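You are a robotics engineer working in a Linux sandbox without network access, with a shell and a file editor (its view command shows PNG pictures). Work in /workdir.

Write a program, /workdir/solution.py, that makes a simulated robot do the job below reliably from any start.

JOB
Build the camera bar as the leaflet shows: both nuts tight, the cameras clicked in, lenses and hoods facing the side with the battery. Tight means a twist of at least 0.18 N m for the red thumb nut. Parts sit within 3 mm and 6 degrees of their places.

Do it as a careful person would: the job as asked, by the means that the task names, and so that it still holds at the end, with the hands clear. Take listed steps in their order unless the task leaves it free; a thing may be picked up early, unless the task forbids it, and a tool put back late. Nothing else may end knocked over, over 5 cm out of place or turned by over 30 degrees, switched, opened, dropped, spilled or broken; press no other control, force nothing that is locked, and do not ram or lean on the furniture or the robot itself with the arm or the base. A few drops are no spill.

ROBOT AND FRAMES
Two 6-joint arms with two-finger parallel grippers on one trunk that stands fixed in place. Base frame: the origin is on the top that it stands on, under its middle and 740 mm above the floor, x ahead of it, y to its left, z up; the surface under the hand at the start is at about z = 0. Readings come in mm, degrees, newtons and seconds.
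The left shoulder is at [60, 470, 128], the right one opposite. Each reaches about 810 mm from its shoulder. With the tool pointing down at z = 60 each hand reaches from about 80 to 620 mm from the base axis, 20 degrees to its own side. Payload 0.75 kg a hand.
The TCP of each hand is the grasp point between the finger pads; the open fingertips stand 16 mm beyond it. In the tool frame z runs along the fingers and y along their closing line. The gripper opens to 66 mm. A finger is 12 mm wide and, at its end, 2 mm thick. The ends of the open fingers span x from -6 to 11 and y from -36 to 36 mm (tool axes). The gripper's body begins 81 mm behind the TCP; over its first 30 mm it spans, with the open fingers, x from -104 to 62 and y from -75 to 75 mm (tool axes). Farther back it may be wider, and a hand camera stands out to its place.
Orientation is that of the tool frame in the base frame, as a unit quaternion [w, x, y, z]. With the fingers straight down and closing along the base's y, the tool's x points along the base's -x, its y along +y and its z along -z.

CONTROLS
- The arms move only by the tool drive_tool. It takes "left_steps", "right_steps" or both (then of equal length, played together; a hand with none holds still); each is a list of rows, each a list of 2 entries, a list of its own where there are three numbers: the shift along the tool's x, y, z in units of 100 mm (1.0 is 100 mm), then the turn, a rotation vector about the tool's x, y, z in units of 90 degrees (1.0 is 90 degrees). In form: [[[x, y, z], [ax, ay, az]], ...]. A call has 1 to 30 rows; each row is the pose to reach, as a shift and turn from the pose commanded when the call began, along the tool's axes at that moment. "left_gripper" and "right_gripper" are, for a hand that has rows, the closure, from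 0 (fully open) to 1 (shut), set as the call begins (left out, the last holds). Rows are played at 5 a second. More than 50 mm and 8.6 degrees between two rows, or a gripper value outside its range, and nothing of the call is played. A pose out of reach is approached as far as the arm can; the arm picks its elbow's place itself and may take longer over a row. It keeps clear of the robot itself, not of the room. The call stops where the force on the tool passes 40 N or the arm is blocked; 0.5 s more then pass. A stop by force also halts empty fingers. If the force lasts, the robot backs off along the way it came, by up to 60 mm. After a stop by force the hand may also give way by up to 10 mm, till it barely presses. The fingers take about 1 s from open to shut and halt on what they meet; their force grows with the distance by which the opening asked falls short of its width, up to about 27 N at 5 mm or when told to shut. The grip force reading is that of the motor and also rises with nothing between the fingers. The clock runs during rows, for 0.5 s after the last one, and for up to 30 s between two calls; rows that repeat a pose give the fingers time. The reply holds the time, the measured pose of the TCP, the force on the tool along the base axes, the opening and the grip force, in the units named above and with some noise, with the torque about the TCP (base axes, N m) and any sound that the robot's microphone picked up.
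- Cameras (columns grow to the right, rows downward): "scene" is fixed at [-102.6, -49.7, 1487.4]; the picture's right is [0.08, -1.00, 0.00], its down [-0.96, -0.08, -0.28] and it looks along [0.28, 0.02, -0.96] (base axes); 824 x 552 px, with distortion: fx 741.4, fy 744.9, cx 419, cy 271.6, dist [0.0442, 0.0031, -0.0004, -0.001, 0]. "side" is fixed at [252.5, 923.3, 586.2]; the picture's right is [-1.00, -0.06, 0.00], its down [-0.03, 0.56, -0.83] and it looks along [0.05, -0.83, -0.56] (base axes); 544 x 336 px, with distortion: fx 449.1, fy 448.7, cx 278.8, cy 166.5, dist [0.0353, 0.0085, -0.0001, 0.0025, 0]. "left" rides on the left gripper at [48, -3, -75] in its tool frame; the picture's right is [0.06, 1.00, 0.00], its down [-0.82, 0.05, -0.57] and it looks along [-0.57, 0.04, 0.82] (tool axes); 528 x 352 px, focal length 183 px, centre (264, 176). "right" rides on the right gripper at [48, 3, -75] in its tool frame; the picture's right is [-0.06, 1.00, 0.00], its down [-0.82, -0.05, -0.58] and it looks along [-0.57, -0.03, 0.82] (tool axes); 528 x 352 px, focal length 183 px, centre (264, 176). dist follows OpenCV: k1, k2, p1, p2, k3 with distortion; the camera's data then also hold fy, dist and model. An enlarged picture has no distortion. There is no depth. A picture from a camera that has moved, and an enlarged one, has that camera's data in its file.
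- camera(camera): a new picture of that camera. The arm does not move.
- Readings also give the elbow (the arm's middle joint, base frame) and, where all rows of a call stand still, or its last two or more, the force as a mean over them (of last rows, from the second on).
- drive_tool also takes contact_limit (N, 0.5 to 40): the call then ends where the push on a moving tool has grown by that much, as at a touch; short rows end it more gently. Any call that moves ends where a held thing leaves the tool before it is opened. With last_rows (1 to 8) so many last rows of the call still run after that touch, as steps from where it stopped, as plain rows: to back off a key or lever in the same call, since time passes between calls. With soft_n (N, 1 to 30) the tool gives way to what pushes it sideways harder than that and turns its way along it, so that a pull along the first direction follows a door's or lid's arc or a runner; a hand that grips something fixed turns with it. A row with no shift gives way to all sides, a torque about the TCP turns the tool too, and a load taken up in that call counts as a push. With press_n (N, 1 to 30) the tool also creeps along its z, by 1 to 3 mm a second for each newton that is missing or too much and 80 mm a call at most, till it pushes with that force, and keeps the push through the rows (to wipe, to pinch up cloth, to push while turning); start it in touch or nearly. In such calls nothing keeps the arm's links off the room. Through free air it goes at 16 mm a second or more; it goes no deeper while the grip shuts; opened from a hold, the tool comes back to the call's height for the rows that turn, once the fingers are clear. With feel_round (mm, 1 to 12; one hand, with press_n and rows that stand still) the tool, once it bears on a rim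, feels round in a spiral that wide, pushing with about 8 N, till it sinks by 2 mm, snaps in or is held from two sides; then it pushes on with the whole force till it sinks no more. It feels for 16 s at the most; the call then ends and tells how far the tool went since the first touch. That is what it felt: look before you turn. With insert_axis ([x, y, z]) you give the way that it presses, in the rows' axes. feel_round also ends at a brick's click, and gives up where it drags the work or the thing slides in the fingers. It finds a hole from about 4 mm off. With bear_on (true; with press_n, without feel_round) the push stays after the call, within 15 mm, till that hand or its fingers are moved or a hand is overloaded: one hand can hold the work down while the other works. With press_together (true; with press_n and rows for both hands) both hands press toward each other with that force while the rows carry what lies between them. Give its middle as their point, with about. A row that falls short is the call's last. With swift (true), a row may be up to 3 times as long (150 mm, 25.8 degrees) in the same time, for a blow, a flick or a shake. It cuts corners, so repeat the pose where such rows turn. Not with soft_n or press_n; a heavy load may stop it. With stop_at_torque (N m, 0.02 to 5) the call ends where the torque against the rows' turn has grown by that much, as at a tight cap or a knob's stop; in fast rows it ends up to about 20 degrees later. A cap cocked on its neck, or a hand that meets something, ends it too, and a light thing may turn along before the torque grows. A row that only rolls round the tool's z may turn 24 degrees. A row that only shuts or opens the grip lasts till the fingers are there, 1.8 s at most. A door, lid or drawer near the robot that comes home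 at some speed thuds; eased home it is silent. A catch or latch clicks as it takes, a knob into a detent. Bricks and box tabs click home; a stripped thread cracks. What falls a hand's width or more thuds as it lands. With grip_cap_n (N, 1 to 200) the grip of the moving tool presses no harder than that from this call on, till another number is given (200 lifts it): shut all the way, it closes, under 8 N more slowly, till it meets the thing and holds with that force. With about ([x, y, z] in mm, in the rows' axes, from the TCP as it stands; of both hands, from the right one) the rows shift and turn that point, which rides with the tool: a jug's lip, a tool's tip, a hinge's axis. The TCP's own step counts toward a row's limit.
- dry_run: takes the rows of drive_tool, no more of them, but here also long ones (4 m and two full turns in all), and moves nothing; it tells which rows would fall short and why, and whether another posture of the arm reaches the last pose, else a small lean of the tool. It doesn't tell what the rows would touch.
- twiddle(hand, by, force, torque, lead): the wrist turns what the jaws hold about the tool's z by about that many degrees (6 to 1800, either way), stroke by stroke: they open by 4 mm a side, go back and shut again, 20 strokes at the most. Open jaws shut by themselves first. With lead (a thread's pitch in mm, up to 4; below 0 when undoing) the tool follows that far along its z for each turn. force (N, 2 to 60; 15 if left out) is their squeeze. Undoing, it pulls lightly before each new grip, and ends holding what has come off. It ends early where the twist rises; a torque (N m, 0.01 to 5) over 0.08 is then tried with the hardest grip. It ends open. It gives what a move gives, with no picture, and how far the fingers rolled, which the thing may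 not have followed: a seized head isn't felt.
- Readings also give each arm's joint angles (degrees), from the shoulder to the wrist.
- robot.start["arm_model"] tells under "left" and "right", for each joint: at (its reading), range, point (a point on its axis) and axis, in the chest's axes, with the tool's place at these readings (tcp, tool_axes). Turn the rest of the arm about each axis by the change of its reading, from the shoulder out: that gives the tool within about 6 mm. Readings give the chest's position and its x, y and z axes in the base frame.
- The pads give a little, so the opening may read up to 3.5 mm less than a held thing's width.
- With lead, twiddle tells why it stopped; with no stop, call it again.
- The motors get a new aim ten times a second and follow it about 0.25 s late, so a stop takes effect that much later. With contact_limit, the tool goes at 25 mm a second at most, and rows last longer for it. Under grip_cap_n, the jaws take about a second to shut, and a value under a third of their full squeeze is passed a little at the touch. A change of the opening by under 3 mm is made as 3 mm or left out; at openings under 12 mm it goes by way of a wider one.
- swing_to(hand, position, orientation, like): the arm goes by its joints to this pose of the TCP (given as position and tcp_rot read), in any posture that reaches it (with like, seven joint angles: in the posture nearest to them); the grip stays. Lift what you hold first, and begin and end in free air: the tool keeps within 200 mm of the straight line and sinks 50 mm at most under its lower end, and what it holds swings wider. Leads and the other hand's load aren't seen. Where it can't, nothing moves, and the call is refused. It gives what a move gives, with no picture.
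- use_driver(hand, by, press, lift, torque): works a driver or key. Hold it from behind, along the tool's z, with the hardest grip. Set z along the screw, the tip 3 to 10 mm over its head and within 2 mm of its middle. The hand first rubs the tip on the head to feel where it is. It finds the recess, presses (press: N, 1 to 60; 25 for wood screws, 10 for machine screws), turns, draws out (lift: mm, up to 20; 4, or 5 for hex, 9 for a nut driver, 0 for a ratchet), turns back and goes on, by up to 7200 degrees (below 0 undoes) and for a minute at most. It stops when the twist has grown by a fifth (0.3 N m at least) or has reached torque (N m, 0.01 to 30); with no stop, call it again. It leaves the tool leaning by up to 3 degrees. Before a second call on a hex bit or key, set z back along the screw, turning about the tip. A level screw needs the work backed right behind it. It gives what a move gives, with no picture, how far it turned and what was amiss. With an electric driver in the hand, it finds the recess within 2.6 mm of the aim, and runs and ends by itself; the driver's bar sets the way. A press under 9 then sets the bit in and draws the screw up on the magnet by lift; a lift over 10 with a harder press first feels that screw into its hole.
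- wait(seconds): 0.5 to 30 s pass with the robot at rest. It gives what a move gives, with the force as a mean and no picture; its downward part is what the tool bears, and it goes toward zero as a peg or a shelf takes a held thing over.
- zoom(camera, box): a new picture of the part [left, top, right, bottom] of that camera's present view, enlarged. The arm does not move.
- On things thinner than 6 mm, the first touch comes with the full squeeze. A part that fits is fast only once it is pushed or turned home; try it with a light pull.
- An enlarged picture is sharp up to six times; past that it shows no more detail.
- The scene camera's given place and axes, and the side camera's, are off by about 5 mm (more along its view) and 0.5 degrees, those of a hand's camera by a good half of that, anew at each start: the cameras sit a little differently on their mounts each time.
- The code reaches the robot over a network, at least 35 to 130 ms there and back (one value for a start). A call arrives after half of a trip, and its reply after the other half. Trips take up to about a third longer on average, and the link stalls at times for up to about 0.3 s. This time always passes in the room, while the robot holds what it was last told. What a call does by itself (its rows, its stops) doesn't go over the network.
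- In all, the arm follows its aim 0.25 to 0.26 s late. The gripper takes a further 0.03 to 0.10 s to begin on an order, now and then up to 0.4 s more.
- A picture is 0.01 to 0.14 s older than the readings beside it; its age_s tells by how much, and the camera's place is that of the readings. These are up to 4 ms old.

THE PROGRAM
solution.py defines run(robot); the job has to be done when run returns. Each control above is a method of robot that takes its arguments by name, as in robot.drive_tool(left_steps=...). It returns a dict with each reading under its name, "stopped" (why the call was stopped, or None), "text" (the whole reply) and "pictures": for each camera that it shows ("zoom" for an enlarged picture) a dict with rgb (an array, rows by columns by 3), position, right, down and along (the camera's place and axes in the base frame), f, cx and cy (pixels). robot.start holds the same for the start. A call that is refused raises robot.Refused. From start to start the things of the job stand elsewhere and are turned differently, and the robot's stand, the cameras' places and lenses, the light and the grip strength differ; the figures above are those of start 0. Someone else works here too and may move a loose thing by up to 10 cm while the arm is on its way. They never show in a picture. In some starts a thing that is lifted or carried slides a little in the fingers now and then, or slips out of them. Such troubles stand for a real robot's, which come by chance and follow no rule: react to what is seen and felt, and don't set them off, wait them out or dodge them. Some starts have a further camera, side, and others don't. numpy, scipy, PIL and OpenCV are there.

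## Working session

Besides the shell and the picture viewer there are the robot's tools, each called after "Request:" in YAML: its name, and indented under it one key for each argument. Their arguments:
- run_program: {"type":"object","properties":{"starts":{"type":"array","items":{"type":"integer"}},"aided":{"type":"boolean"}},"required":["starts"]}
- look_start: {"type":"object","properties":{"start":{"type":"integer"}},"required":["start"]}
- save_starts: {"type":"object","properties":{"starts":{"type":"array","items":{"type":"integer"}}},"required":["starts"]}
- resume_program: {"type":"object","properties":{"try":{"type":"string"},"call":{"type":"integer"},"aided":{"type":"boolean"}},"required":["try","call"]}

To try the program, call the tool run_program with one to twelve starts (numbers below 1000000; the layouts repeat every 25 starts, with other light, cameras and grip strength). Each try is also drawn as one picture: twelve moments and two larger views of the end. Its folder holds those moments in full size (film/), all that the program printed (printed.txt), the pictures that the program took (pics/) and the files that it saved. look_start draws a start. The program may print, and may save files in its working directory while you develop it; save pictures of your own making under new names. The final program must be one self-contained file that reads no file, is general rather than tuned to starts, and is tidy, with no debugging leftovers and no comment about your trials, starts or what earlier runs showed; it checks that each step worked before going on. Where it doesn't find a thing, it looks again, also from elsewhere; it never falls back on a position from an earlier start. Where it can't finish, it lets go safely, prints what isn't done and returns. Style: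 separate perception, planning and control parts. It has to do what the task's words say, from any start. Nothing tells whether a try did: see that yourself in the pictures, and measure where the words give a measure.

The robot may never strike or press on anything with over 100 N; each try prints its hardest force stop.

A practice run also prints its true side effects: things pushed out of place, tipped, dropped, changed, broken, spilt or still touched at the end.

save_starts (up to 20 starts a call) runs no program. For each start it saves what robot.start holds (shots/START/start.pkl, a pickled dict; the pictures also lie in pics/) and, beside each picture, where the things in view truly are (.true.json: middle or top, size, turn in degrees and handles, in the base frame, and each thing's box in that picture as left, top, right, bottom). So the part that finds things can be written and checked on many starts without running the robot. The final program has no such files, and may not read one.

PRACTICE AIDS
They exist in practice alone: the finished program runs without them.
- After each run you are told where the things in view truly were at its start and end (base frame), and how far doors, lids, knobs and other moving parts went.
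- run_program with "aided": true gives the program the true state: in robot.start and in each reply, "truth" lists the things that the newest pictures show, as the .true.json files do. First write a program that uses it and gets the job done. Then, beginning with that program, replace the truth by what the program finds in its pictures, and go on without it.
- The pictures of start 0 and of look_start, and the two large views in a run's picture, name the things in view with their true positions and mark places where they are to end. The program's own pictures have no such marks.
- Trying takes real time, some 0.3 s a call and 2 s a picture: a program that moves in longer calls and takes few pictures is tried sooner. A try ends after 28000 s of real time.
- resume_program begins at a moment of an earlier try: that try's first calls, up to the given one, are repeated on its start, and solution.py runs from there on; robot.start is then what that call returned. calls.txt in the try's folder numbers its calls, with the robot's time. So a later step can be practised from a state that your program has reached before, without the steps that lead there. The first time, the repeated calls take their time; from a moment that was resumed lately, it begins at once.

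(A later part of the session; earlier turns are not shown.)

```bash
cd /workdir && cat dev/build.sh && wc -l src/*.py && ls runs | tail -5 && awk 'length>125 {print FILENAME": "FNR": "length}' src/*.py
```

```text
#!/bin/bash
# build.sh [json options] : development build ; build.sh final : without the DEV lines
cd /workdir
if [ "$1" = final ]; then cat src/*.py | grep -v '# DEV$' > solution.py
else echo "${1:-{\}}" > dev/options.json; cat src/*.py dev/harness.py > solution.py; fi
python3 -m py_compile solution.py && wc -l solution.py
   369 src/a_geometry.py
   222 src/b_parts.py
   429 src/c_vision.py
    74 src/d_calibration.py
   188 src/e_survey.py
   199 src/f_world.py
   324 src/g_planner.py
    94 src/h_vantage.py
   214 src/k_arm.py
   124 src/l_eyes.py
   303 src/m_scout.py
   458 src/n_skills.py
    81 src/z_job.py
  3079 total
045_start15
045_start16
045_start17
045_start18
046_start15
src/c_vision.py: 312: 127
src/f_world.py: 72: 128
src/f_world.py: 143: 126
src/f_world.py: 197: 127
src/g_planner.py: 168: 127
src/l_eyes.py: 41: 128
src/m_scout.py: 34: 133
src/m_scout.py: 35: 130
src/m_scout.py: 227: 137
src/m_scout.py: 253: 126
src/m_scout.py: 260: 130
src/m_scout.py: 284: 142
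src/m_scout.py: 298: 141
src/n_skills.py: 24: 126
src/n_skills.py: 39: 129
src/n_skills.py: 107: 126
src/n_skills.py: 188: 128
src/n_skills.py: 214: 127
src/n_skills.py: 424: 127
```

```bash
cd /workdir && cat src/z_job.py
```

```text
# ======================================================================================
# THE JOB
# ======================================================================================

class Job:
    """Works through the leaflet."""

    TRIES = 9

    def __init__(self, robot):
        self.link = Link(robot)
        calibration = Calibration(robot.start)
        self.world = World(calibration.kinematics)
        self.arms = {hand: Arm(hand, self.link, calibration) for hand in HANDS}
        self.mover = Mover(self.world, self.arms)
        self.scout = Scout(self.world, calibration, Eyes(self.link, calibration, self.arms), self.mover)
        self.handler = Handler(self.world, self.mover, self.scout)
        self.fitter = Fitter(self.world, self.scout, self.handler)

    def build(self):
        self.persist(self.look_round)
        while self.world.next_step:
            self.persist(self.take_step)
            if not self.world.next_step:
                self.persist(lambda: self.scout.search(PARTS))

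    def look_round(self):
        self.scout.calibrate()
        self.scout.search([TRAY] + PARTS)

    def take_step(self):
        step = self.world.next_step
        checkpoint(step.kind.name)  # DEV
        self.handler.clear_way(step)
        if step.thing is None:
            arm, end = self.handler.fetch(step)
            self.fitter.fit(arm, step, end)
        if not step.fast:
            self.fitter.make_fast(step)

    def persist(self, action):
        """Tries an action till it works, with the hands drawn back and a fresh look after each mishap."""
        for attempt in range(self.TRIES):
            try:
                if attempt:
                    self.recover()
                action()
                self.world.shunned.clear()
                return
            except (Mishap, ValueError) as mishap:
                print(f"Trying again: {mishap}.")
                log("MISHAP", mishap, _tb.format_exc() if isinstance(mishap, ValueError) else "")  # DEV
        raise Failure("no try has worked")

    def recover(self):
        self.handler.recover()
        if self.world.surveyed:
            self.scout.search(PARTS)

    def give_up(self, reason):
        """Puts down what the hands hold, draws them clear and tells what is left to do."""
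        left = [step.kind.name for step in self.world.steps if not step.fast]
        print(f"Stopped: {reason}. Not built in: {', '.join(left) or 'nothing'}.")
        log("NOT DONE", reason, _tb.format_exc()[-900:])  # DEV
        for arm in sorted(self.arms.values(), key=lambda arm: arm.thing is not None):
            with contextlib.suppress(Mishap):
                self.handler.back_off(arm)
                if arm.thing:
                    self.handler.unload(arm)
                self.mover.park(arm)


def run(robot):
    job = Job(robot)
    job = dev_begin(job)  # DEV
    try:
        job.build()
    except Exception as trouble:
        job.give_up(trouble)
```

```bash
cd /workdir && cat src/k_arm.py src/l_eyes.py
```

```text
# ======================================================================================
# CONTROL: the robot and its arms
# ======================================================================================

class Link:
    """Calls the robot, keeps its latest readings and counts the clicks that it hears."""

    def __init__(self, robot):
        self.robot, self.reading, self.clicks = robot, robot.start, 0

    def call(self, control, **arguments):
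        try:
            reply = getattr(self.robot, control)(**arguments)
        except self.robot.Refused as refusal:
            raise Mishap(f"{control} was refused ({refusal})") from refusal
        if "left_position" in reply:
            self.reading = reply
        self.clicks += any(sound in reply["text"].partition("heard:")[2] for sound in ("snap", "click"))
        note_call(control, arguments, reply)  # DEV
        return reply


class Arm:
    """Moves one arm to true poses, allowing for its joints' offsets, their sag and their friction."""

    OPEN = 66.0
    # By how much each joint's aim leads it while it moves down (first row) and up (second row) its scale.
    LAG = np.array([[-0.16, -2.55, -0.75, -0.12, -0.27, -0.2], [0.12, -0.17, 0.05, 0.15, 0.2, 0.14]])
    STILL = np.array([0.015, 0.05, 0.03, 0.05, 0.05, 0.1])

    def __init__(self, hand, link, calibration):
        self.hand, self.link, self.calibration = hand, link, calibration
        self.nominal, self.kinematics = calibration.nominal[hand], calibration.kinematics[hand]
        self.mount = inverse(self.read_pose) @ View(link.reading["pictures"][hand]).read
        self.aim, self.lag, self.synced = self.read_pose, self.LAG.copy(), False
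        self.thing, self.grasp = None, None

    def value(self, name):
        return self.link.reading[f"{self.hand}_{name}"]

    @property
    def read_joints(self):
        return self.nominal.joints(self.link.reading)

    @property
    def read_pose(self):
        return self.nominal.forward(self.read_joints)

    @property
    def joints(self):
        return self.read_joints + self.calibration.offsets(self.hand)

    @property
    def pose(self):
        return self.kinematics.forward(self.joints)

    @property
    def force(self):
        return np.array(self.value("wrist_force"))

    @property
    def opening(self):
        return self.grasp.width if self.thing else self.value("width")

    @property
    def holds(self):
        return self.value("width") > self.grasp.width - 5

    @property
    def in_hand(self):
        """The boxes that ride on the tool."""
        boxes = gripper_boxes(self.opening)
        return Boxes.join(boxes, self.thing.kind.boxes.at(inverse(self.grasp.pose))) if self.thing else boxes

    @property
    def body(self):
        return Boxes.join(self.kinematics.body(self.joints, self.in_hand), self.kinematics.base())

    def play(self, poses, opening=None, **options):
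        """Commands these poses, as they would be read, one to a row; tells why it stopped, if it did."""
        if opening is not None:
            options[self.hand + "_gripper"] = float(np.clip(1 - opening / self.OPEN, 0, 1))
        for first in range(0, len(poses), 30):
            batch = poses[first:first + 30]
            steps = [inverse(self.aim) @ pose for pose in batch]
            rows = [[(step[:3, 3] / 100).tolist(), (rotation_vector(step) / 90).tolist()] for step in steps]
            reply = self.link.call("drive_tool", **{self.hand + "_steps": rows}, **options)
            self.aim = batch[-1]
            if reply["stopped"] or "out of reach" in reply["text"]:
                self.aim, self.synced = self.read_pose if reply["stopped"] else self.resting_aim, False
                return reply["stopped"] or "a pose is out of reach"
        return None

    def rows(self, aims, pace):
        """Poses through the aims for the joints, at most pace mm apart, with a gentle start and end."""
        fine = np.vstack([np.linspace(a, b, 20, endpoint=False) for a, b in zip(aims, aims[1:])] + [aims[-1]])
        poses = self.nominal.forward(fine)
        shifts = np.linalg.norm(np.diff(poses[:, :3, 3], axis=0), axis=1)
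        turns = np.degrees(Rotation.from_matrix(poses[1:, :3, :3] @ poses[:-1, :3, :3].transpose(0, 2, 1)).magnitude())
        swings = np.abs(np.diff(fine, axis=0)).max(axis=1)
        efforts = np.max([shifts / pace, turns / min(7.5, pace / 4), swings / 10.0], axis=0)
        length = np.r_[0, np.cumsum(efforts + 1e-9)]
        count = int(np.ceil(length[-1]))
        strides = np.minimum(1, 0.4 * np.minimum(np.arange(count + 2) + 1, np.arange(count + 2)[::-1] + 1))
        marks = np.cumsum(strides) / strides.sum() * length[-1] if count > 1 else length[-1:]
        return list(self.nominal.forward(np.column_stack([np.interp(marks, length, column) for column in fine.T])))

    def follow(self, stretches, pace=40.0, opening=None, free=True, **options):
        """Goes through runs of true joint angles, slowing between the runs; each joint's aim leads by its lag."""
        offsets, rows = self.calibration.offsets(self.hand), []
        here, aim = self.read_joints, self.nominal.solve(self.aim)
        for stretch in stretches:
            aims, before = [aim], here
            for there in np.atleast_2d(stretch) - offsets:
                lag, moving = np.where(there > here, self.lag[1], self.lag[0]), np.abs(there - here) > self.STILL
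                aims += [np.where(moving, here + lag, aim), np.where(moving, there + lag, aim)]
                before, here, aim = here, np.where(moving, there, here), aims[-1]
            rows += self.rows(aims, pace)
        stopped = self.play(rows + rows[-1:] * 2, opening, **options)
        if free and not stopped and self.synced:
            self.learn_lag(here - before)
        return stopped

    def learn_lag(self, move):
        """Notes how far behind its aim each joint has come to rest after its last move."""
        lag = self.nominal.solve(self.aim) - self.read_joints
        note_lag(self.read_joints, move, lag)  # DEV
        for k in np.flatnonzero(np.abs(move) > self.STILL):
            way = int(move[k] > 0)
            learnt = self.lag[way, k] + 0.25 * (lag[k] - self.lag[way, k])
            self.lag[way, k] = np.clip(learnt, self.LAG[way, k] - 0.6, self.LAG[way, k] + 0.6)

    def line(self, *targets, pace=14.0, **options):
        """Goes straight from one true pose to the next."""
        stretches = []
        for start, target in zip((self.pose,) + targets, targets):
            twist = twist_between(start, target)
            count = int(max(np.linalg.norm(twist[:3]) / 15, np.linalg.norm(twist[3:]) / 5)) + 1
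            stretches.append(self.kinematics.solve(np.array([nudged(start, twist * (k + 1) / count) for k in range(count)])))
        return self.follow(stretches, pace, **options)

    def settle(self, target, point, within=0.6, slack=2.5, tries=6):
        """Corrects the hand till a point of it is right over where the target has it, up to slack mm off in height.

        Small misses are left to the waist and the wrist, which have far less friction than shoulder and elbow.
        """
        light, weights = [0, 3, 4, 5], np.array([1.0, 1.0, 0.1, 0.3, 0.3, 1.5])
        for _ in range(tries):
            here, goal = self.pose @ shift(*point), self.joints
            miss = twist_between(here, target @ shift(*point))
            log("   settle", miss)  # DEV
            if abs(miss[2]) > slack or np.hypot(*miss[3:5]) > 1.3:
                goal = self.kinematics.solve(target)
            elif np.hypot(*miss[:2]) > within or abs(miss[5]) > within:
                jacobian = self.kinematics.jacobian(goal, point)[:, light] * weights[:, None]
                goal[light] += np.linalg.solve(jacobian.T @ jacobian + 0.02 * np.eye(4), jacobian.T @ (miss * weights))
            else:
                return
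            if self.follow([goal], 14.0):
                raise Mishap("the hand met something")

    def grip(self, opening, force=200.0):
        """Opens or shuts the fingers where they are, with no more than that force, and tells their opening."""
        self.play([self.aim] * 4, opening, grip_cap_n=force)
        return self.value("width")

    @property
    def resting_aim(self):
        """The aim that just bears the arm's weight where it is, so that its joints do not creep."""
        return self.nominal.forward(self.read_joints + self.lag.mean(axis=0))

    def rest(self):
        self.play([self.resting_aim])

    def sync(self):
        """Gives the arm an aim that is exactly known, at which it rests where it is."""
        if self.synced:
            return
        self.aim = aim = self.resting_aim
        quaternion = np.roll(Rotation.from_matrix(aim[:3, :3]).as_quat(), 1)
        posture = np.insert(self.nominal.solve(aim) * self.nominal.senses, 2, 0.0)
        with contextlib.suppress(Mishap):
            reply = self.link.call("swing_to", hand=self.hand, position=aim[:3, 3].tolist(),
                                   orientation=quaternion.tolist(), like=posture.tolist())
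            self.aim, self.synced = self.read_pose if reply["stopped"] else aim, not reply["stopped"]

    def unstretch(self):
        """Bends an arm that is all but straight, dipping the hand a little; a rising one folds the elbow the wrong way."""
        bend = 30 - self.read_joints[2]
        if bend > 11:
            self.sync()
            self.follow([self.joints + bend * np.array([0, -0.36, 1, 0, -0.8, 0])], 5.0, free=False)

    def press(self, *forces):
        """Pushes straight down with one force after the other, till something clicks, and eases off again.

        The joints give way aside under a push; each next one makes up for that.
        """
        clicks, start, aim = self.link.clicks, self.pose, self.aim
        down = (start[:3, :3].T @ -Z).tolist()
        for force in forces:
            drift = np.clip(twist_between(start, self.pose) * (1, 1, 0, 1, 1, 1), -4, 4)
            if self.play([nudged(self.aim, -drift)] * 8, press_n=force, insert_axis=down):
                return
            log("  pressed", force, twist_between(start, self.pose), self.force)  # DEV
            if self.link.clicks > clicks:
                break
        self.play([aim] * 8, press_n=1, insert_axis=down)
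        log("  eased", twist_between(start, self.pose), self.force)  # DEV
        self.synced = False
        self.sync()
        log("  synced", self.synced, self.pose[:3, 3], self.force)  # DEV


# ======================================================================================
# CONTROL: the cameras, and the arms' ways through the room
# ======================================================================================

class Eyes:
    """Takes pictures, and notes on each where its camera truly is and which of the robot's parts it shows."""

    MAST_FOOT = Boxes.between(((-50, -50, 0), (50, 50, 30))).shape()

    def __init__(self, link, calibration, arms):
        self.link, self.calibration, self.arms = link, calibration, arms
        self.lenses = {camera: View(link.reading["pictures"][camera]) for camera in HANDS + ("scene",)}

    def _noted(self, view, camera):
        view.camera = camera
        if camera in HANDS:
            arm = self.arms[camera]
            view.joints = arm.nominal.solve(view.read @ inverse(arm.mount))
            view.tool = arm.kinematics.forward(view.joints + self.calibration.offsets(camera))
            view.blockers = [(finger_shape(arm.opening), view.tool)]
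        else:
            bodies = [boxes for arm in self.arms.values() for boxes in
                      (arm.kinematics.body(arm.joints, gripper_boxes(arm.opening)), arm.kinematics.base())]
            view.blockers = [(Boxes.join(*bodies).shape(), np.eye(4)), (self.MAST_FOOT, np.eye(4))]
        view.pose = self.calibration.camera(view)
        return view

    def outlook(self, camera):
        """A camera's present view, without a new picture."""
        view = copy.copy(self.lenses[camera])
        if camera in HANDS:
            view.read = self.arms[camera].read_pose @ self.arms[camera].mount
        return self._noted(view, camera)

    def wide(self, camera):
        return self._noted(View(self.link.call("camera", camera=camera)["pictures"][camera]), camera)

    def _zoom(self, camera, corner, size):
        return self.link.call("zoom", camera=camera, box=[int(round(v)) for v in (*corner, *corner + size)])["pictures"]["zoom"]

    def close(self, camera, points, margin=12.0):
        """An enlarged view of some points and so many mm round them; finer than the shapes are known is of no use."""
        view = self.outlook(camera)
        pixels, depth = view.project(np.atleast_2d(points))
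        pixels, per_mm = np.clip(pixels, 0, view.size), view.focal[0] / max(np.median(depth), 30.0)
        low, high = pixels.min(axis=0) - margin * per_mm, pixels.max(axis=0) + margin * per_mm
        size = view.size * min(max(((high - low) / view.size).max(), 0.2 * per_mm, 1 / 6), 0.9)
        return self._noted(View(self._zoom(camera, np.clip((low + high - size) / 2, 0, view.size - size), size)), camera)

    def table(self):
        """The scene camera's view of the whole table, joined from enlarged pictures."""
        view = self.outlook("scene")
        pixels, depth = view.project(table_grid(20).reshape(-1, 3))
        pixels = pixels[view.inside(pixels)]
        zoom = np.clip(np.median(depth) / view.focal[0] / 0.7, 1.5, 4)
        size, low, high = view.size / zoom, pixels.min(axis=0), pixels.max(axis=0)
        counts = np.ceil((high - low - size) / (size - 100 / zoom)).astype(int) + 1
        corners = itertools.product(*(np.linspace(a, b, n) for a, b, n in zip(low, np.maximum(high - size, low), counts)))
        tiles = [self._zoom("scene", np.array(corner), size) for corner in corners
                 if (np.abs(pixels - corner - size / 2) < 0.45 * size).all(axis=1).any()]
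        return self._noted(View(joined(tiles)), "scene")


class Mover:
    """Takes an arm through free air, with the other one drawn up out of its way."""

    PARKED = {"left": np.array([-8.0, -5, 35, 0, 30, 0]), "right": np.array([8.0, -5, 35, 0, 30, 0])}

    def __init__(self, world, arms):
        self.world, self.arms = world, arms
        self.margins, self.trails = dict.fromkeys(HANDS, 25.0), dict.fromkeys(HANDS, ())

    def other(self, arm):
        return self.arms[HANDS[1 - HANDS.index(arm.hand)]]

    def nearest_first(self, point):
        return sorted(self.arms.values(), key=lambda arm: np.linalg.norm(arm.pose[:3, 3] - point))

    def parked_bodies(self):
        """For each hand, the room that the other arm takes while it is parked."""
        others = {hand: self.other(arm) for hand, arm in self.arms.items()}
        return {hand: Boxes.join(arm.kinematics.body(self.PARKED[arm.hand], gripper_boxes(arm.OPEN)), arm.kinematics.base())
                for hand, arm in others.items()}

    def router(self, arm, opening=None):
        in_hand = arm.in_hand if opening is None else gripper_boxes(opening)
        obstacles = Boxes.join(self.world.obstacles(arm.thing), self.other(arm).body)
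        return Router(arm.kinematics, in_hand.grown(self.margins[arm.hand]), obstacles)

    def travel(self, arm, joints, opening=None):
        """Goes to the joint angles; False if no way is found."""
        arm.synced = False
        arm.unstretch()
        way = self.router(arm, opening).route(arm.joints, joints, self.trails[arm.hand])
        log("  travel", arm.hand, joints.round(), None if way is None else len(way))  # DEV
        if way is None:
            return False
        self.trails[arm.hand] = (*self.trails[arm.hand], *way[:-1])[-12:]
        arm.sync()
        stopped = arm.follow(way[1:], opening=opening)
        if arm.thing:
            arm.thing.pose = arm.pose @ inverse(arm.grasp.pose)
        if stopped:
            raise Mishap(f"the {arm.hand} arm was stopped on its way ({stopped})")
        if np.abs(arm.joints - joints).max() > 8:
            raise Mishap(f"the {arm.hand} arm has not arrived")
        return True

    def park(self, arm):
        if np.abs(arm.joints - self.PARKED[arm.hand]).max() > 9 and not self.travel(arm, self.PARKED[arm.hand]):
            raise Mishap(f"the {arm.hand} arm finds no way out")

    def go(self, arm, joints, opening=None):
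        self.park(self.other(arm))
        return self.travel(arm, joints, opening)

    def go_near(self, arm, choices, costs=0.0):
        """Goes to the nearest of some rows of joint angles that can be reached; tells its index, or None."""
        for index in np.argsort(Router.stride(choices, arm.joints) + costs)[:5]:
            if self.go(arm, choices[index]):
                return index
        return None
```

```bash
cd /workdir && cat src/m_scout.py
```

```text
# ======================================================================================
# CONTROL: looking, to keep the world up to date
# ======================================================================================

class Scout:
    """Moves the cameras about, and enters what they show in the world and in the calibration."""

    STANDING = np.diag([2.0, 2.0, 0.8, 0.3, 0.3, 1.0]) ** 2
    SLIDING = np.diag([0.5, 0.5, 0.1, 0.15, 0.15, 0.4]) ** 2

    def __init__(self, world, calibration, eyes, mover):
        self.world, self.calibration, self.eyes, self.mover = world, calibration, eyes, mover
        self.arms = mover.arms

    def calibrate(self):
        """Lets all cameras see the foot, and begins again if it has been moved meanwhile."""
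        for _ in range(4):
            self.world.clear()
            self.search([FOOT], hands=False)
            if not self.world.of(FOOT):
                raise Failure("the foot is not to be found")
            foot = self.world.foot
            view = self.eyes.close("scene", apply(foot.pose, FOOT.shape.points), 30)
            before = Fit([view], FOOT.shape, foot.pose, np.diag([5, 5, 10, 0.7, 0.7, 2]) ** 2)
            self.calibration.begin(foot.pose)
            self.calibration.add(view, before.pose, before.information)
            seen = [self.sight_foot(arm) for arm in self.arms.values()]
            self.clear_view()
            later = self.eyes.close("scene", apply(foot.pose, FOOT.shape.points), 30)
            later.pose = view.pose
            after = Fit([later], FOOT.shape, before.pose, np.diag([5, 5, 0.5, 0.1, 0.1, 2]) ** 2)
            log("calibration", seen, before.score, after.score, gap_between(before.pose, after.pose), self.calibration.values)  # DEV
            if all(seen) and after.score > 0.8 * before.score and np.less(gap_between(before.pose, after.pose), (1.0, 0.5)).all():
                self.world.clear()
                self.world.add(FOOT, self.calibration.foot())
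                self.mover.margins = dict.fromkeys(HANDS, 0.0)
                return
        raise Failure("the cameras could not be calibrated on the foot")

    def sight_foot(self, arm, count=9):
        """Looks at the foot from postures that differ as much as they can; tells whether enough of them saw it."""
        self.mover.park(self.mover.other(arm))
        groups = [vantages(self.mover.router(arm), arm.mount, self.world.foot.middle, distances, 20, 65)
                  for distances in ((240, 360), (360, 600))]
        choices, far = np.vstack(groups), np.repeat([0, 1], [len(group) for group in groups])
        novelty, good = np.full(len(choices), 90.0), 0
        for _ in range(2 * count):
            index = self.mover.go_near(arm, choices, -60 * novelty + 1e4 * far * (good < 2))
            if index is None:
                break
            novelty = np.minimum(novelty, np.linalg.norm((choices - choices[index]) * (1, 1.5, 1.5, 0.6, 1, 0.3), axis=1))
            wide, foot = self.eyes.wide(arm.hand), self.calibration.foot()
            doubt = self.calibration.foot_doubt(wide)
            rough = Fit.anywhere(wide, FOOT.shape, foot, doubt, count=12)
            close = self.eyes.close(arm.hand, apply(rough.pose, FOOT.shape.points))
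            fit = Fit([close], FOOT.shape, foot, doubt, start=rough.pose)
            log("  foot", rough.score, fit.score, fit.seen, twist_between(foot, fit.pose))  # DEV
            keep_picture(close, [(FOOT.shape, fit.pose)], "cal")  # DEV
            if fit.score > 0.55 and fit.seen > 50:
                self.calibration.add(close, fit.pose, fit.information)
                good += 1
                if good == count:
                    break
        return good >= count - 3

    def clear_view(self):
        for arm in self.arms.values():
            self.mover.park(arm)

    def search(self, kinds, hands=True):
        """Looks for the things of these kinds that the world lacks, from one place after another till it has them.

        Things that have been lost may lie anyhow; the more views fail to show them, the less clear they need be.
        """
        self.clear_view()
        scene, lost, surveys = self.eyes.table(), self.world.surveyed, []
        if lost:
            self.review(scene)
        elif self.take_from(self.survey(scene, 0), kinds, 0.76):
            return
        for count, view in enumerate(itertools.chain([scene], self.hand_views() if hands else ())):
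            surveys.append(self.survey(view, 2 if lost else 1))
            least = max(0.84 - 0.03 * count, 0.62) if lost else 0.76
            if any(self.take_from(survey, kinds, least) for survey in surveys):
                return
        self.world.doubted.clear()

    def survey(self, view, effort):
        return Survey(view, self.world.level_at, self.world.doubt_at, effort)

    def review(self, view):
        """Follows the build in the scene camera's view, and forgets the things that have left their places."""
        world, survey = self.world, self.survey(view, 0)
        shape, around = world.shape_of(world.built), view.around(world.foot.middle, 330, 1.4)
        for spread in (3, 15, 50):
            fit = Fit.anywhere(around, shape, world.foot.levelled, np.diag([spread, spread, 1, 0.2, 0.2, spread / 4]) ** 2)
            log("  review build", fit.score, twist_between(world.foot.pose, fit.pose))  # DEV
            if fit.score > 0.5:
                world.move(world.built, fit.pose)
                break
        for step in world.exposed:
            if self.is_gone(survey, step.thing):
                world.reopen(step)
        for step in world.steps:  # DEV
            if step.kind in (CRADLE, HOOD) and not step.thing and all(c.thing for c in step.carriers):  # DEV
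                log("  absent?", self.is_gone(survey, Thing(step.kind, world.place_of(step), None)))  # DEV
        for thing in world.built:
            survey.take(thing.kind, thing.pose)
        for thing in set(world.loose(*PARTS)) - {arm.thing for arm in self.arms.values()}:
            mark = survey.examine(thing.kind, thing.levelled)[0]
            log("  review", thing.kind.name, mark)  # DEV
            if mark is not None and mark < 0.5:
                world.lose(thing)

    def is_gone(self, survey, thing):
        """Whether a survey shows neither the colour nor the edges of a part that was built in."""
        mark, others = survey.examine(thing.kind, thing.pose)[0], self.world.shapes_near(thing.middle, thing)
        fit = Fit([survey.plain.around(thing.middle, 70, 0.6)], thing.kind.shape, thing.pose, self.STANDING, others)
        log("  review built", thing.kind.name, mark, fit.score)  # DEV
        return mark is not None and mark < 0.6 and fit.score < 0.55

    def hand_views(self):
        """Views from the hands all over the table, beginning near where things were missed."""
        points = list(itertools.product((330, 130, 520), (-480, -300, -100, 100, 300, 480)))
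        misses = [place[:2] for kind, place in self.world.missed.items() if self.world.lacking([kind])]
        for x, y in sorted(points, key=lambda point: min((np.hypot(*(point - place)) for place in misses), default=0)):
            arm = self.arms["left" if y > 0 else "right"]
            self.mover.park(self.mover.other(arm))
            choices = vantages(self.mover.router(arm), arm.mount, np.array([x, y, 0.0]), (330, 420), 25)
            if self.mover.go_near(arm, choices, 2000 * arm.kinematics.forward(choices)[:, 2, 2]) is not None:
                yield self.eyes.wide(arm.hand)

    def take_from(self, survey, kinds, least):
        """Enters the missing things that earn a least mark in a survey; tells whether all are known now."""
        world = self.world
        for thing in world.things:
            survey.take(thing.kind, thing.pose)
        if survey.view.camera == "scene" and not world.of(LEAFLET):
            world.side = max(world.side, survey.right_edge())
            world.add(LEAFLET, survey.leaflet())
        for group in ([FOOT, TRAY], PARTS):
            for kind, pose in survey.find(world.lacking(kind for kind in group if kind in kinds), least):
                thing = world.add(kind, pose)
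                thing.familiar = not survey.effort
                if kind is UPRIGHT and pose[2, 2] > 0.99 and not any(t.kind is HOLDER for t in world.near(pose[:3, 3], 0)):
                    world.add(HOLDER, pose)
                if survey.effort < 2:
                    thing.vote(votes_in(survey.plain, kind, pose) * {CAMERA: 1.0, HOOD: 0.5}.get(kind, 0.0))
        world.surveyed = world.surveyed or kinds != [FOOT]
        return not world.lacking(kind for kind in kinds if kind is not TRAY)

    def visit(self, thing):
        """Takes a hand over a loose thing, to find afresh how it lies; tells whether one got there."""
        for arm in self.mover.nearest_first(thing.middle):
            self.mover.park(self.mover.other(arm))
            choices = vantages(self.mover.router(arm), arm.mount, thing.middle, (170, 250), 15, 45)
            if not arm.thing and self.mover.go_near(arm, choices) is not None:
                thing.familiar = False
                self.inspect(arm, thing)
                return True
        return False

    def inspect(self, arm, thing):
        """Finds a loose thing, and those round it, from where the hand stands."""
        kind, guess, wide = thing.kind, thing.levelled, self.eyes.wide(arm.hand)
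        others = self.world.shapes_near(thing.middle, thing, *self.world.of(TRAY))
        close = self.eyes.close(arm.hand, apply(guess, kind.shape.points), 18 if thing.familiar else 35)
        views = [wide.around(thing.middle, np.linalg.norm(kind.size) + 30, 0.6), close]
        lie, level = Lie(views, kind, guess, thing.level is not None, others), self.world.level_under(thing)
        log("  inspect", kind.name, lie.fit.score, lie.fit.seen, twist_between(guess, lie.fit.pose))  # DEV
        if lie.fit.score < 0.65 or not thing.familiar:
            lie.reconsider(level)
        keep_picture(close, [(kind.shape, lie.fit.pose)], "see")  # DEV
        if not lie.convinces(thing.familiar) or self.world.overlaps(thing, lie.fit.pose):
            self.world.forget(thing)
            raise Mishap(f"the {kind.name} is not where it was")
        for holder in self.world.of(HOLDER) if kind is UPRIGHT and lie.fit.pose[2, 2] > 0.99 else ():
            if np.linalg.norm(holder.pose[:3, 3] - thing.pose[:3, 3]) < 20:
                holder.pose = lie.fit.pose
        thing.found_at(lie.fit.pose, level if lie.flat else None)
        thing.vote(votes_in(close, kind, thing.pose, others) * (0.4 if kind is HOOD else 1.0))
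        for other in set(self.world.near(thing.middle, 70)) & set(self.world.loose(TRAY, *PARTS)) - {thing}:
            fit = Fit([wide], other.kind.shape, other.levelled, Lie.FLAT / 2, self.world.shapes_near(other.middle, other))
            log("   neighbour", other.kind.name, fit.score, fit.seen, twist_between(other.pose, fit.pose))  # DEV
            if fit.score > 0.55 and fit.seen > 8:
                other.pose = fit.pose

    def find_held(self, arm, views):
        """Finds how the held thing sits in the hand; tells whether it has slid far."""
        thing, tool = arm.thing, views[0].tool
        guess, others = tool @ inverse(arm.grasp.pose), self.world.shapes_near(thing.middle, thing)
        fit = fit_pinched(views, thing.kind, guess, tool @ shift(*PINCH), others)
        log("  held", fit.score, fit.seen, twist_between(inverse(tool) @ guess, inverse(tool) @ fit.pose))  # DEV
        if not shows(views[-1], thing.kind, fit):
            keep_picture(views[-1], [(thing.kind.shape, fit.pose)], "lost")  # DEV
            raise Mishap(f"the {thing.kind.name} is not where the hand should have it")
        thing.pose = fit.pose
        arm.grasp = Grasp(inverse(thing.pose) @ tool, arm.grasp.width)
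        return not np.less(gap_between(guess, fit.pose), (12, 14)).all()

    def check_held(self, arm):
        """Looks at the held thing; tells the turn by which it has been taken for one of its lookalikes."""
        arm.thing.pose = arm.pose @ inverse(arm.grasp.pose)
        views = [self.eyes.wide(arm.hand), self.eyes.close(arm.hand, apply(arm.thing.pose, arm.thing.kind.shape.points))]
        self.find_held(arm, views)
        keep_picture(views[-1], [(arm.thing.kind.shape, arm.thing.pose)], "held")  # DEV
        return self.vote_held(arm, views[-1], arm.thing.pose)

    @staticmethod
    def vote_held(arm, view, pose):
        alike = arm.thing.vote(votes_in(view, arm.thing.kind, pose))
        arm.grasp.pose = inverse(alike) @ arm.grasp.pose
        return alike

    def show(self, arm):
        """Holds a thing up to the scene camera, a few times if need be, to see which way round it is."""
        thing = arm.thing
        for _ in range(3):
            choices = showings(self.mover.router(arm), thing, arm.grasp, self.eyes.outlook("scene"))
            heights, strides = arm.kinematics.forward(choices)[:, 2, 3], Router.stride(choices, arm.joints)
            if self.mover.go_near(arm, choices, 2.0 * heights - 2.0 * np.minimum(strides, 200)) is None:
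                break
            view = self.eyes.close("scene", apply(thing.pose, thing.kind.shape.points), 30)
            view.blockers = [(finger_shape(arm.opening), arm.pose)]
            fit = Fit.closely([view.around(thing.middle, 80, 0.7), view], thing.kind.shape, thing.pose, np.diag([5, 5, 4, 1, 1, 1]) ** 2)
            log("  shown", fit.score, twist_between(thing.pose, fit.pose))  # DEV
            keep_picture(view, [(thing.kind.shape, fit.pose)], "show")  # DEV
            self.vote_held(arm, view, fit.pose)
            if len(thing.options) == 1:
                break

    def find_build(self, views):
        """Finds the build, and then its bar and its foot apart, as the uprights have some play between them."""
        world = self.world
        others = world.shapes_near(world.foot.middle, *world.built, *world.of(TRAY, LEAFLET), within=280)
        fit = Fit.closely(views, world.shape_of(world.built), world.foot.levelled, self.STANDING, others)
        log("  build", fit.score, fit.seen, twist_between(world.foot.pose, fit.pose))  # DEV
        if fit.score < 0.45:
            keep_picture(views[0], [(world.shape_of(world.built), fit.pose)], "lost")  # DEV
            raise Mishap("the foot is not where it was")
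        world.move(world.built, fit.pose)
        bar = [thing for thing in world.built if thing.kind in (RAIL, NUT, CRADLE, CAMERA, HOOD)]
        if bar:
            self.refine(views, bar, world.of(UPRIGHT))
            self.refine(views, [thing for thing in world.built if thing.kind in (FOOT, RECORDER, BATTERY)])

    def refine(self, views, things, riders=()):
        """Follows things that may have slid a little together, and takes others along with them."""
        others = self.world.shapes_near(things[0].middle, *things, within=230)
        fit = Fit(views, self.world.shape_of(things), things[0].pose, self.SLIDING, others, (4, 3, 2))
        log("  refine", things[0].kind.name, len(things), fit.score, fit.seen, twist_between(things[0].pose, fit.pose))  # DEV
        if fit.score > 0.5:
            self.world.move([*things, *riders], fit.pose)

    def find_stud(self, views, upright):
        """Follows an upright's stud, which has play in the rail's hole."""
        doubt = np.diag([1.2, 1.2, 0.1, 0.05, 0.05, 0.05]) ** 2
        fit = Fit.closely(views, stud_shape(112), upright.pose, doubt, [(nut.kind.shape, nut.pose) for nut in self.world.of(NUT)])
        log("  stud", fit.score, fit.seen, twist_between(upright.pose, fit.pose))  # DEV
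        if fit.score > 0.45:
            upright.pose = fit.pose

    def site_views(self, arm, step):
        """A wide view, and close ones of where a step's part meets what carries it."""
        place = self.world.place_of(step)
        points = [[(x, 0, z) for z in (0, 45)] for x in STUD_X] if step.kind is RAIL else [
            [(x, y, z) for x in step.kind.size[0] / 2 * np.array([-1, 1]) for y in step.kind.size[1] / 2 * np.array([-1, 1])
             for z in (0, step.depth + 30)]]
        return [self.eyes.wide(arm.hand)] + [self.eyes.close(arm.hand, apply(place, group)) for group in points]

    def take_aim(self, arm, step):
        """Finds the held part and what will carry it in the same pictures; tells the tool's pose that brings it in."""
        thing, views = arm.thing, self.site_views(arm, step)
        if self.find_held(arm, views):
            raise Mishap(f"the {thing.kind.name} has slid in the hand")
        self.find_build(views)
        for carrier in step.carriers:
            if step.kind is NUT:
                self.find_stud(views, carrier.thing)
            else:
                self.refine(views, [carrier.thing])
        keep_picture(views[-1], [(thing.kind.shape, thing.pose), (self.world.shape_of(self.world.built), self.world.foot.pose)], "aim")  # DEV
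        return thing.kind.alike(self.world.place_of(step) @ step.entry, thing.pose) @ arm.grasp.pose

    def find_at_place(self, arm, step, thing):
        """Finds a part that has been let go at its place; tells the twist by which it is off, in the place's axes."""
        views = self.site_views(arm, step)
        self.find_build(views)
        place = thing.kind.alike(self.world.place_of(step), thing.pose)
        others = self.world.shapes_near(thing.middle, thing)
        fits = [Fit.closely(views, thing.kind.shape, guess, np.diag([1.5, 1.5, 3.0, 2.0, 2.0, 2.0]) ** 2, others)
                for guess in (place, nudged(place, twist_between(place, thing.pose) * 0.6))]
        fit = max(fits, key=lambda fit: fit.score)
        off = twist_between(np.eye(4), inverse(place) @ fit.pose)
        log("  seat", fit.score, fit.seen, off)  # DEV
        keep_picture(views[-1], [(thing.kind.shape, fit.pose), (self.world.shape_of(self.world.built), self.world.foot.pose)], "seat")  # DEV
        if not shows(views[-1], thing.kind, fit):
            self.world.forget(thing)
            raise Mishap(f"the {thing.kind.name} is not at its place")
        thing.pose, thing.level = fit.pose, None
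        return off
```

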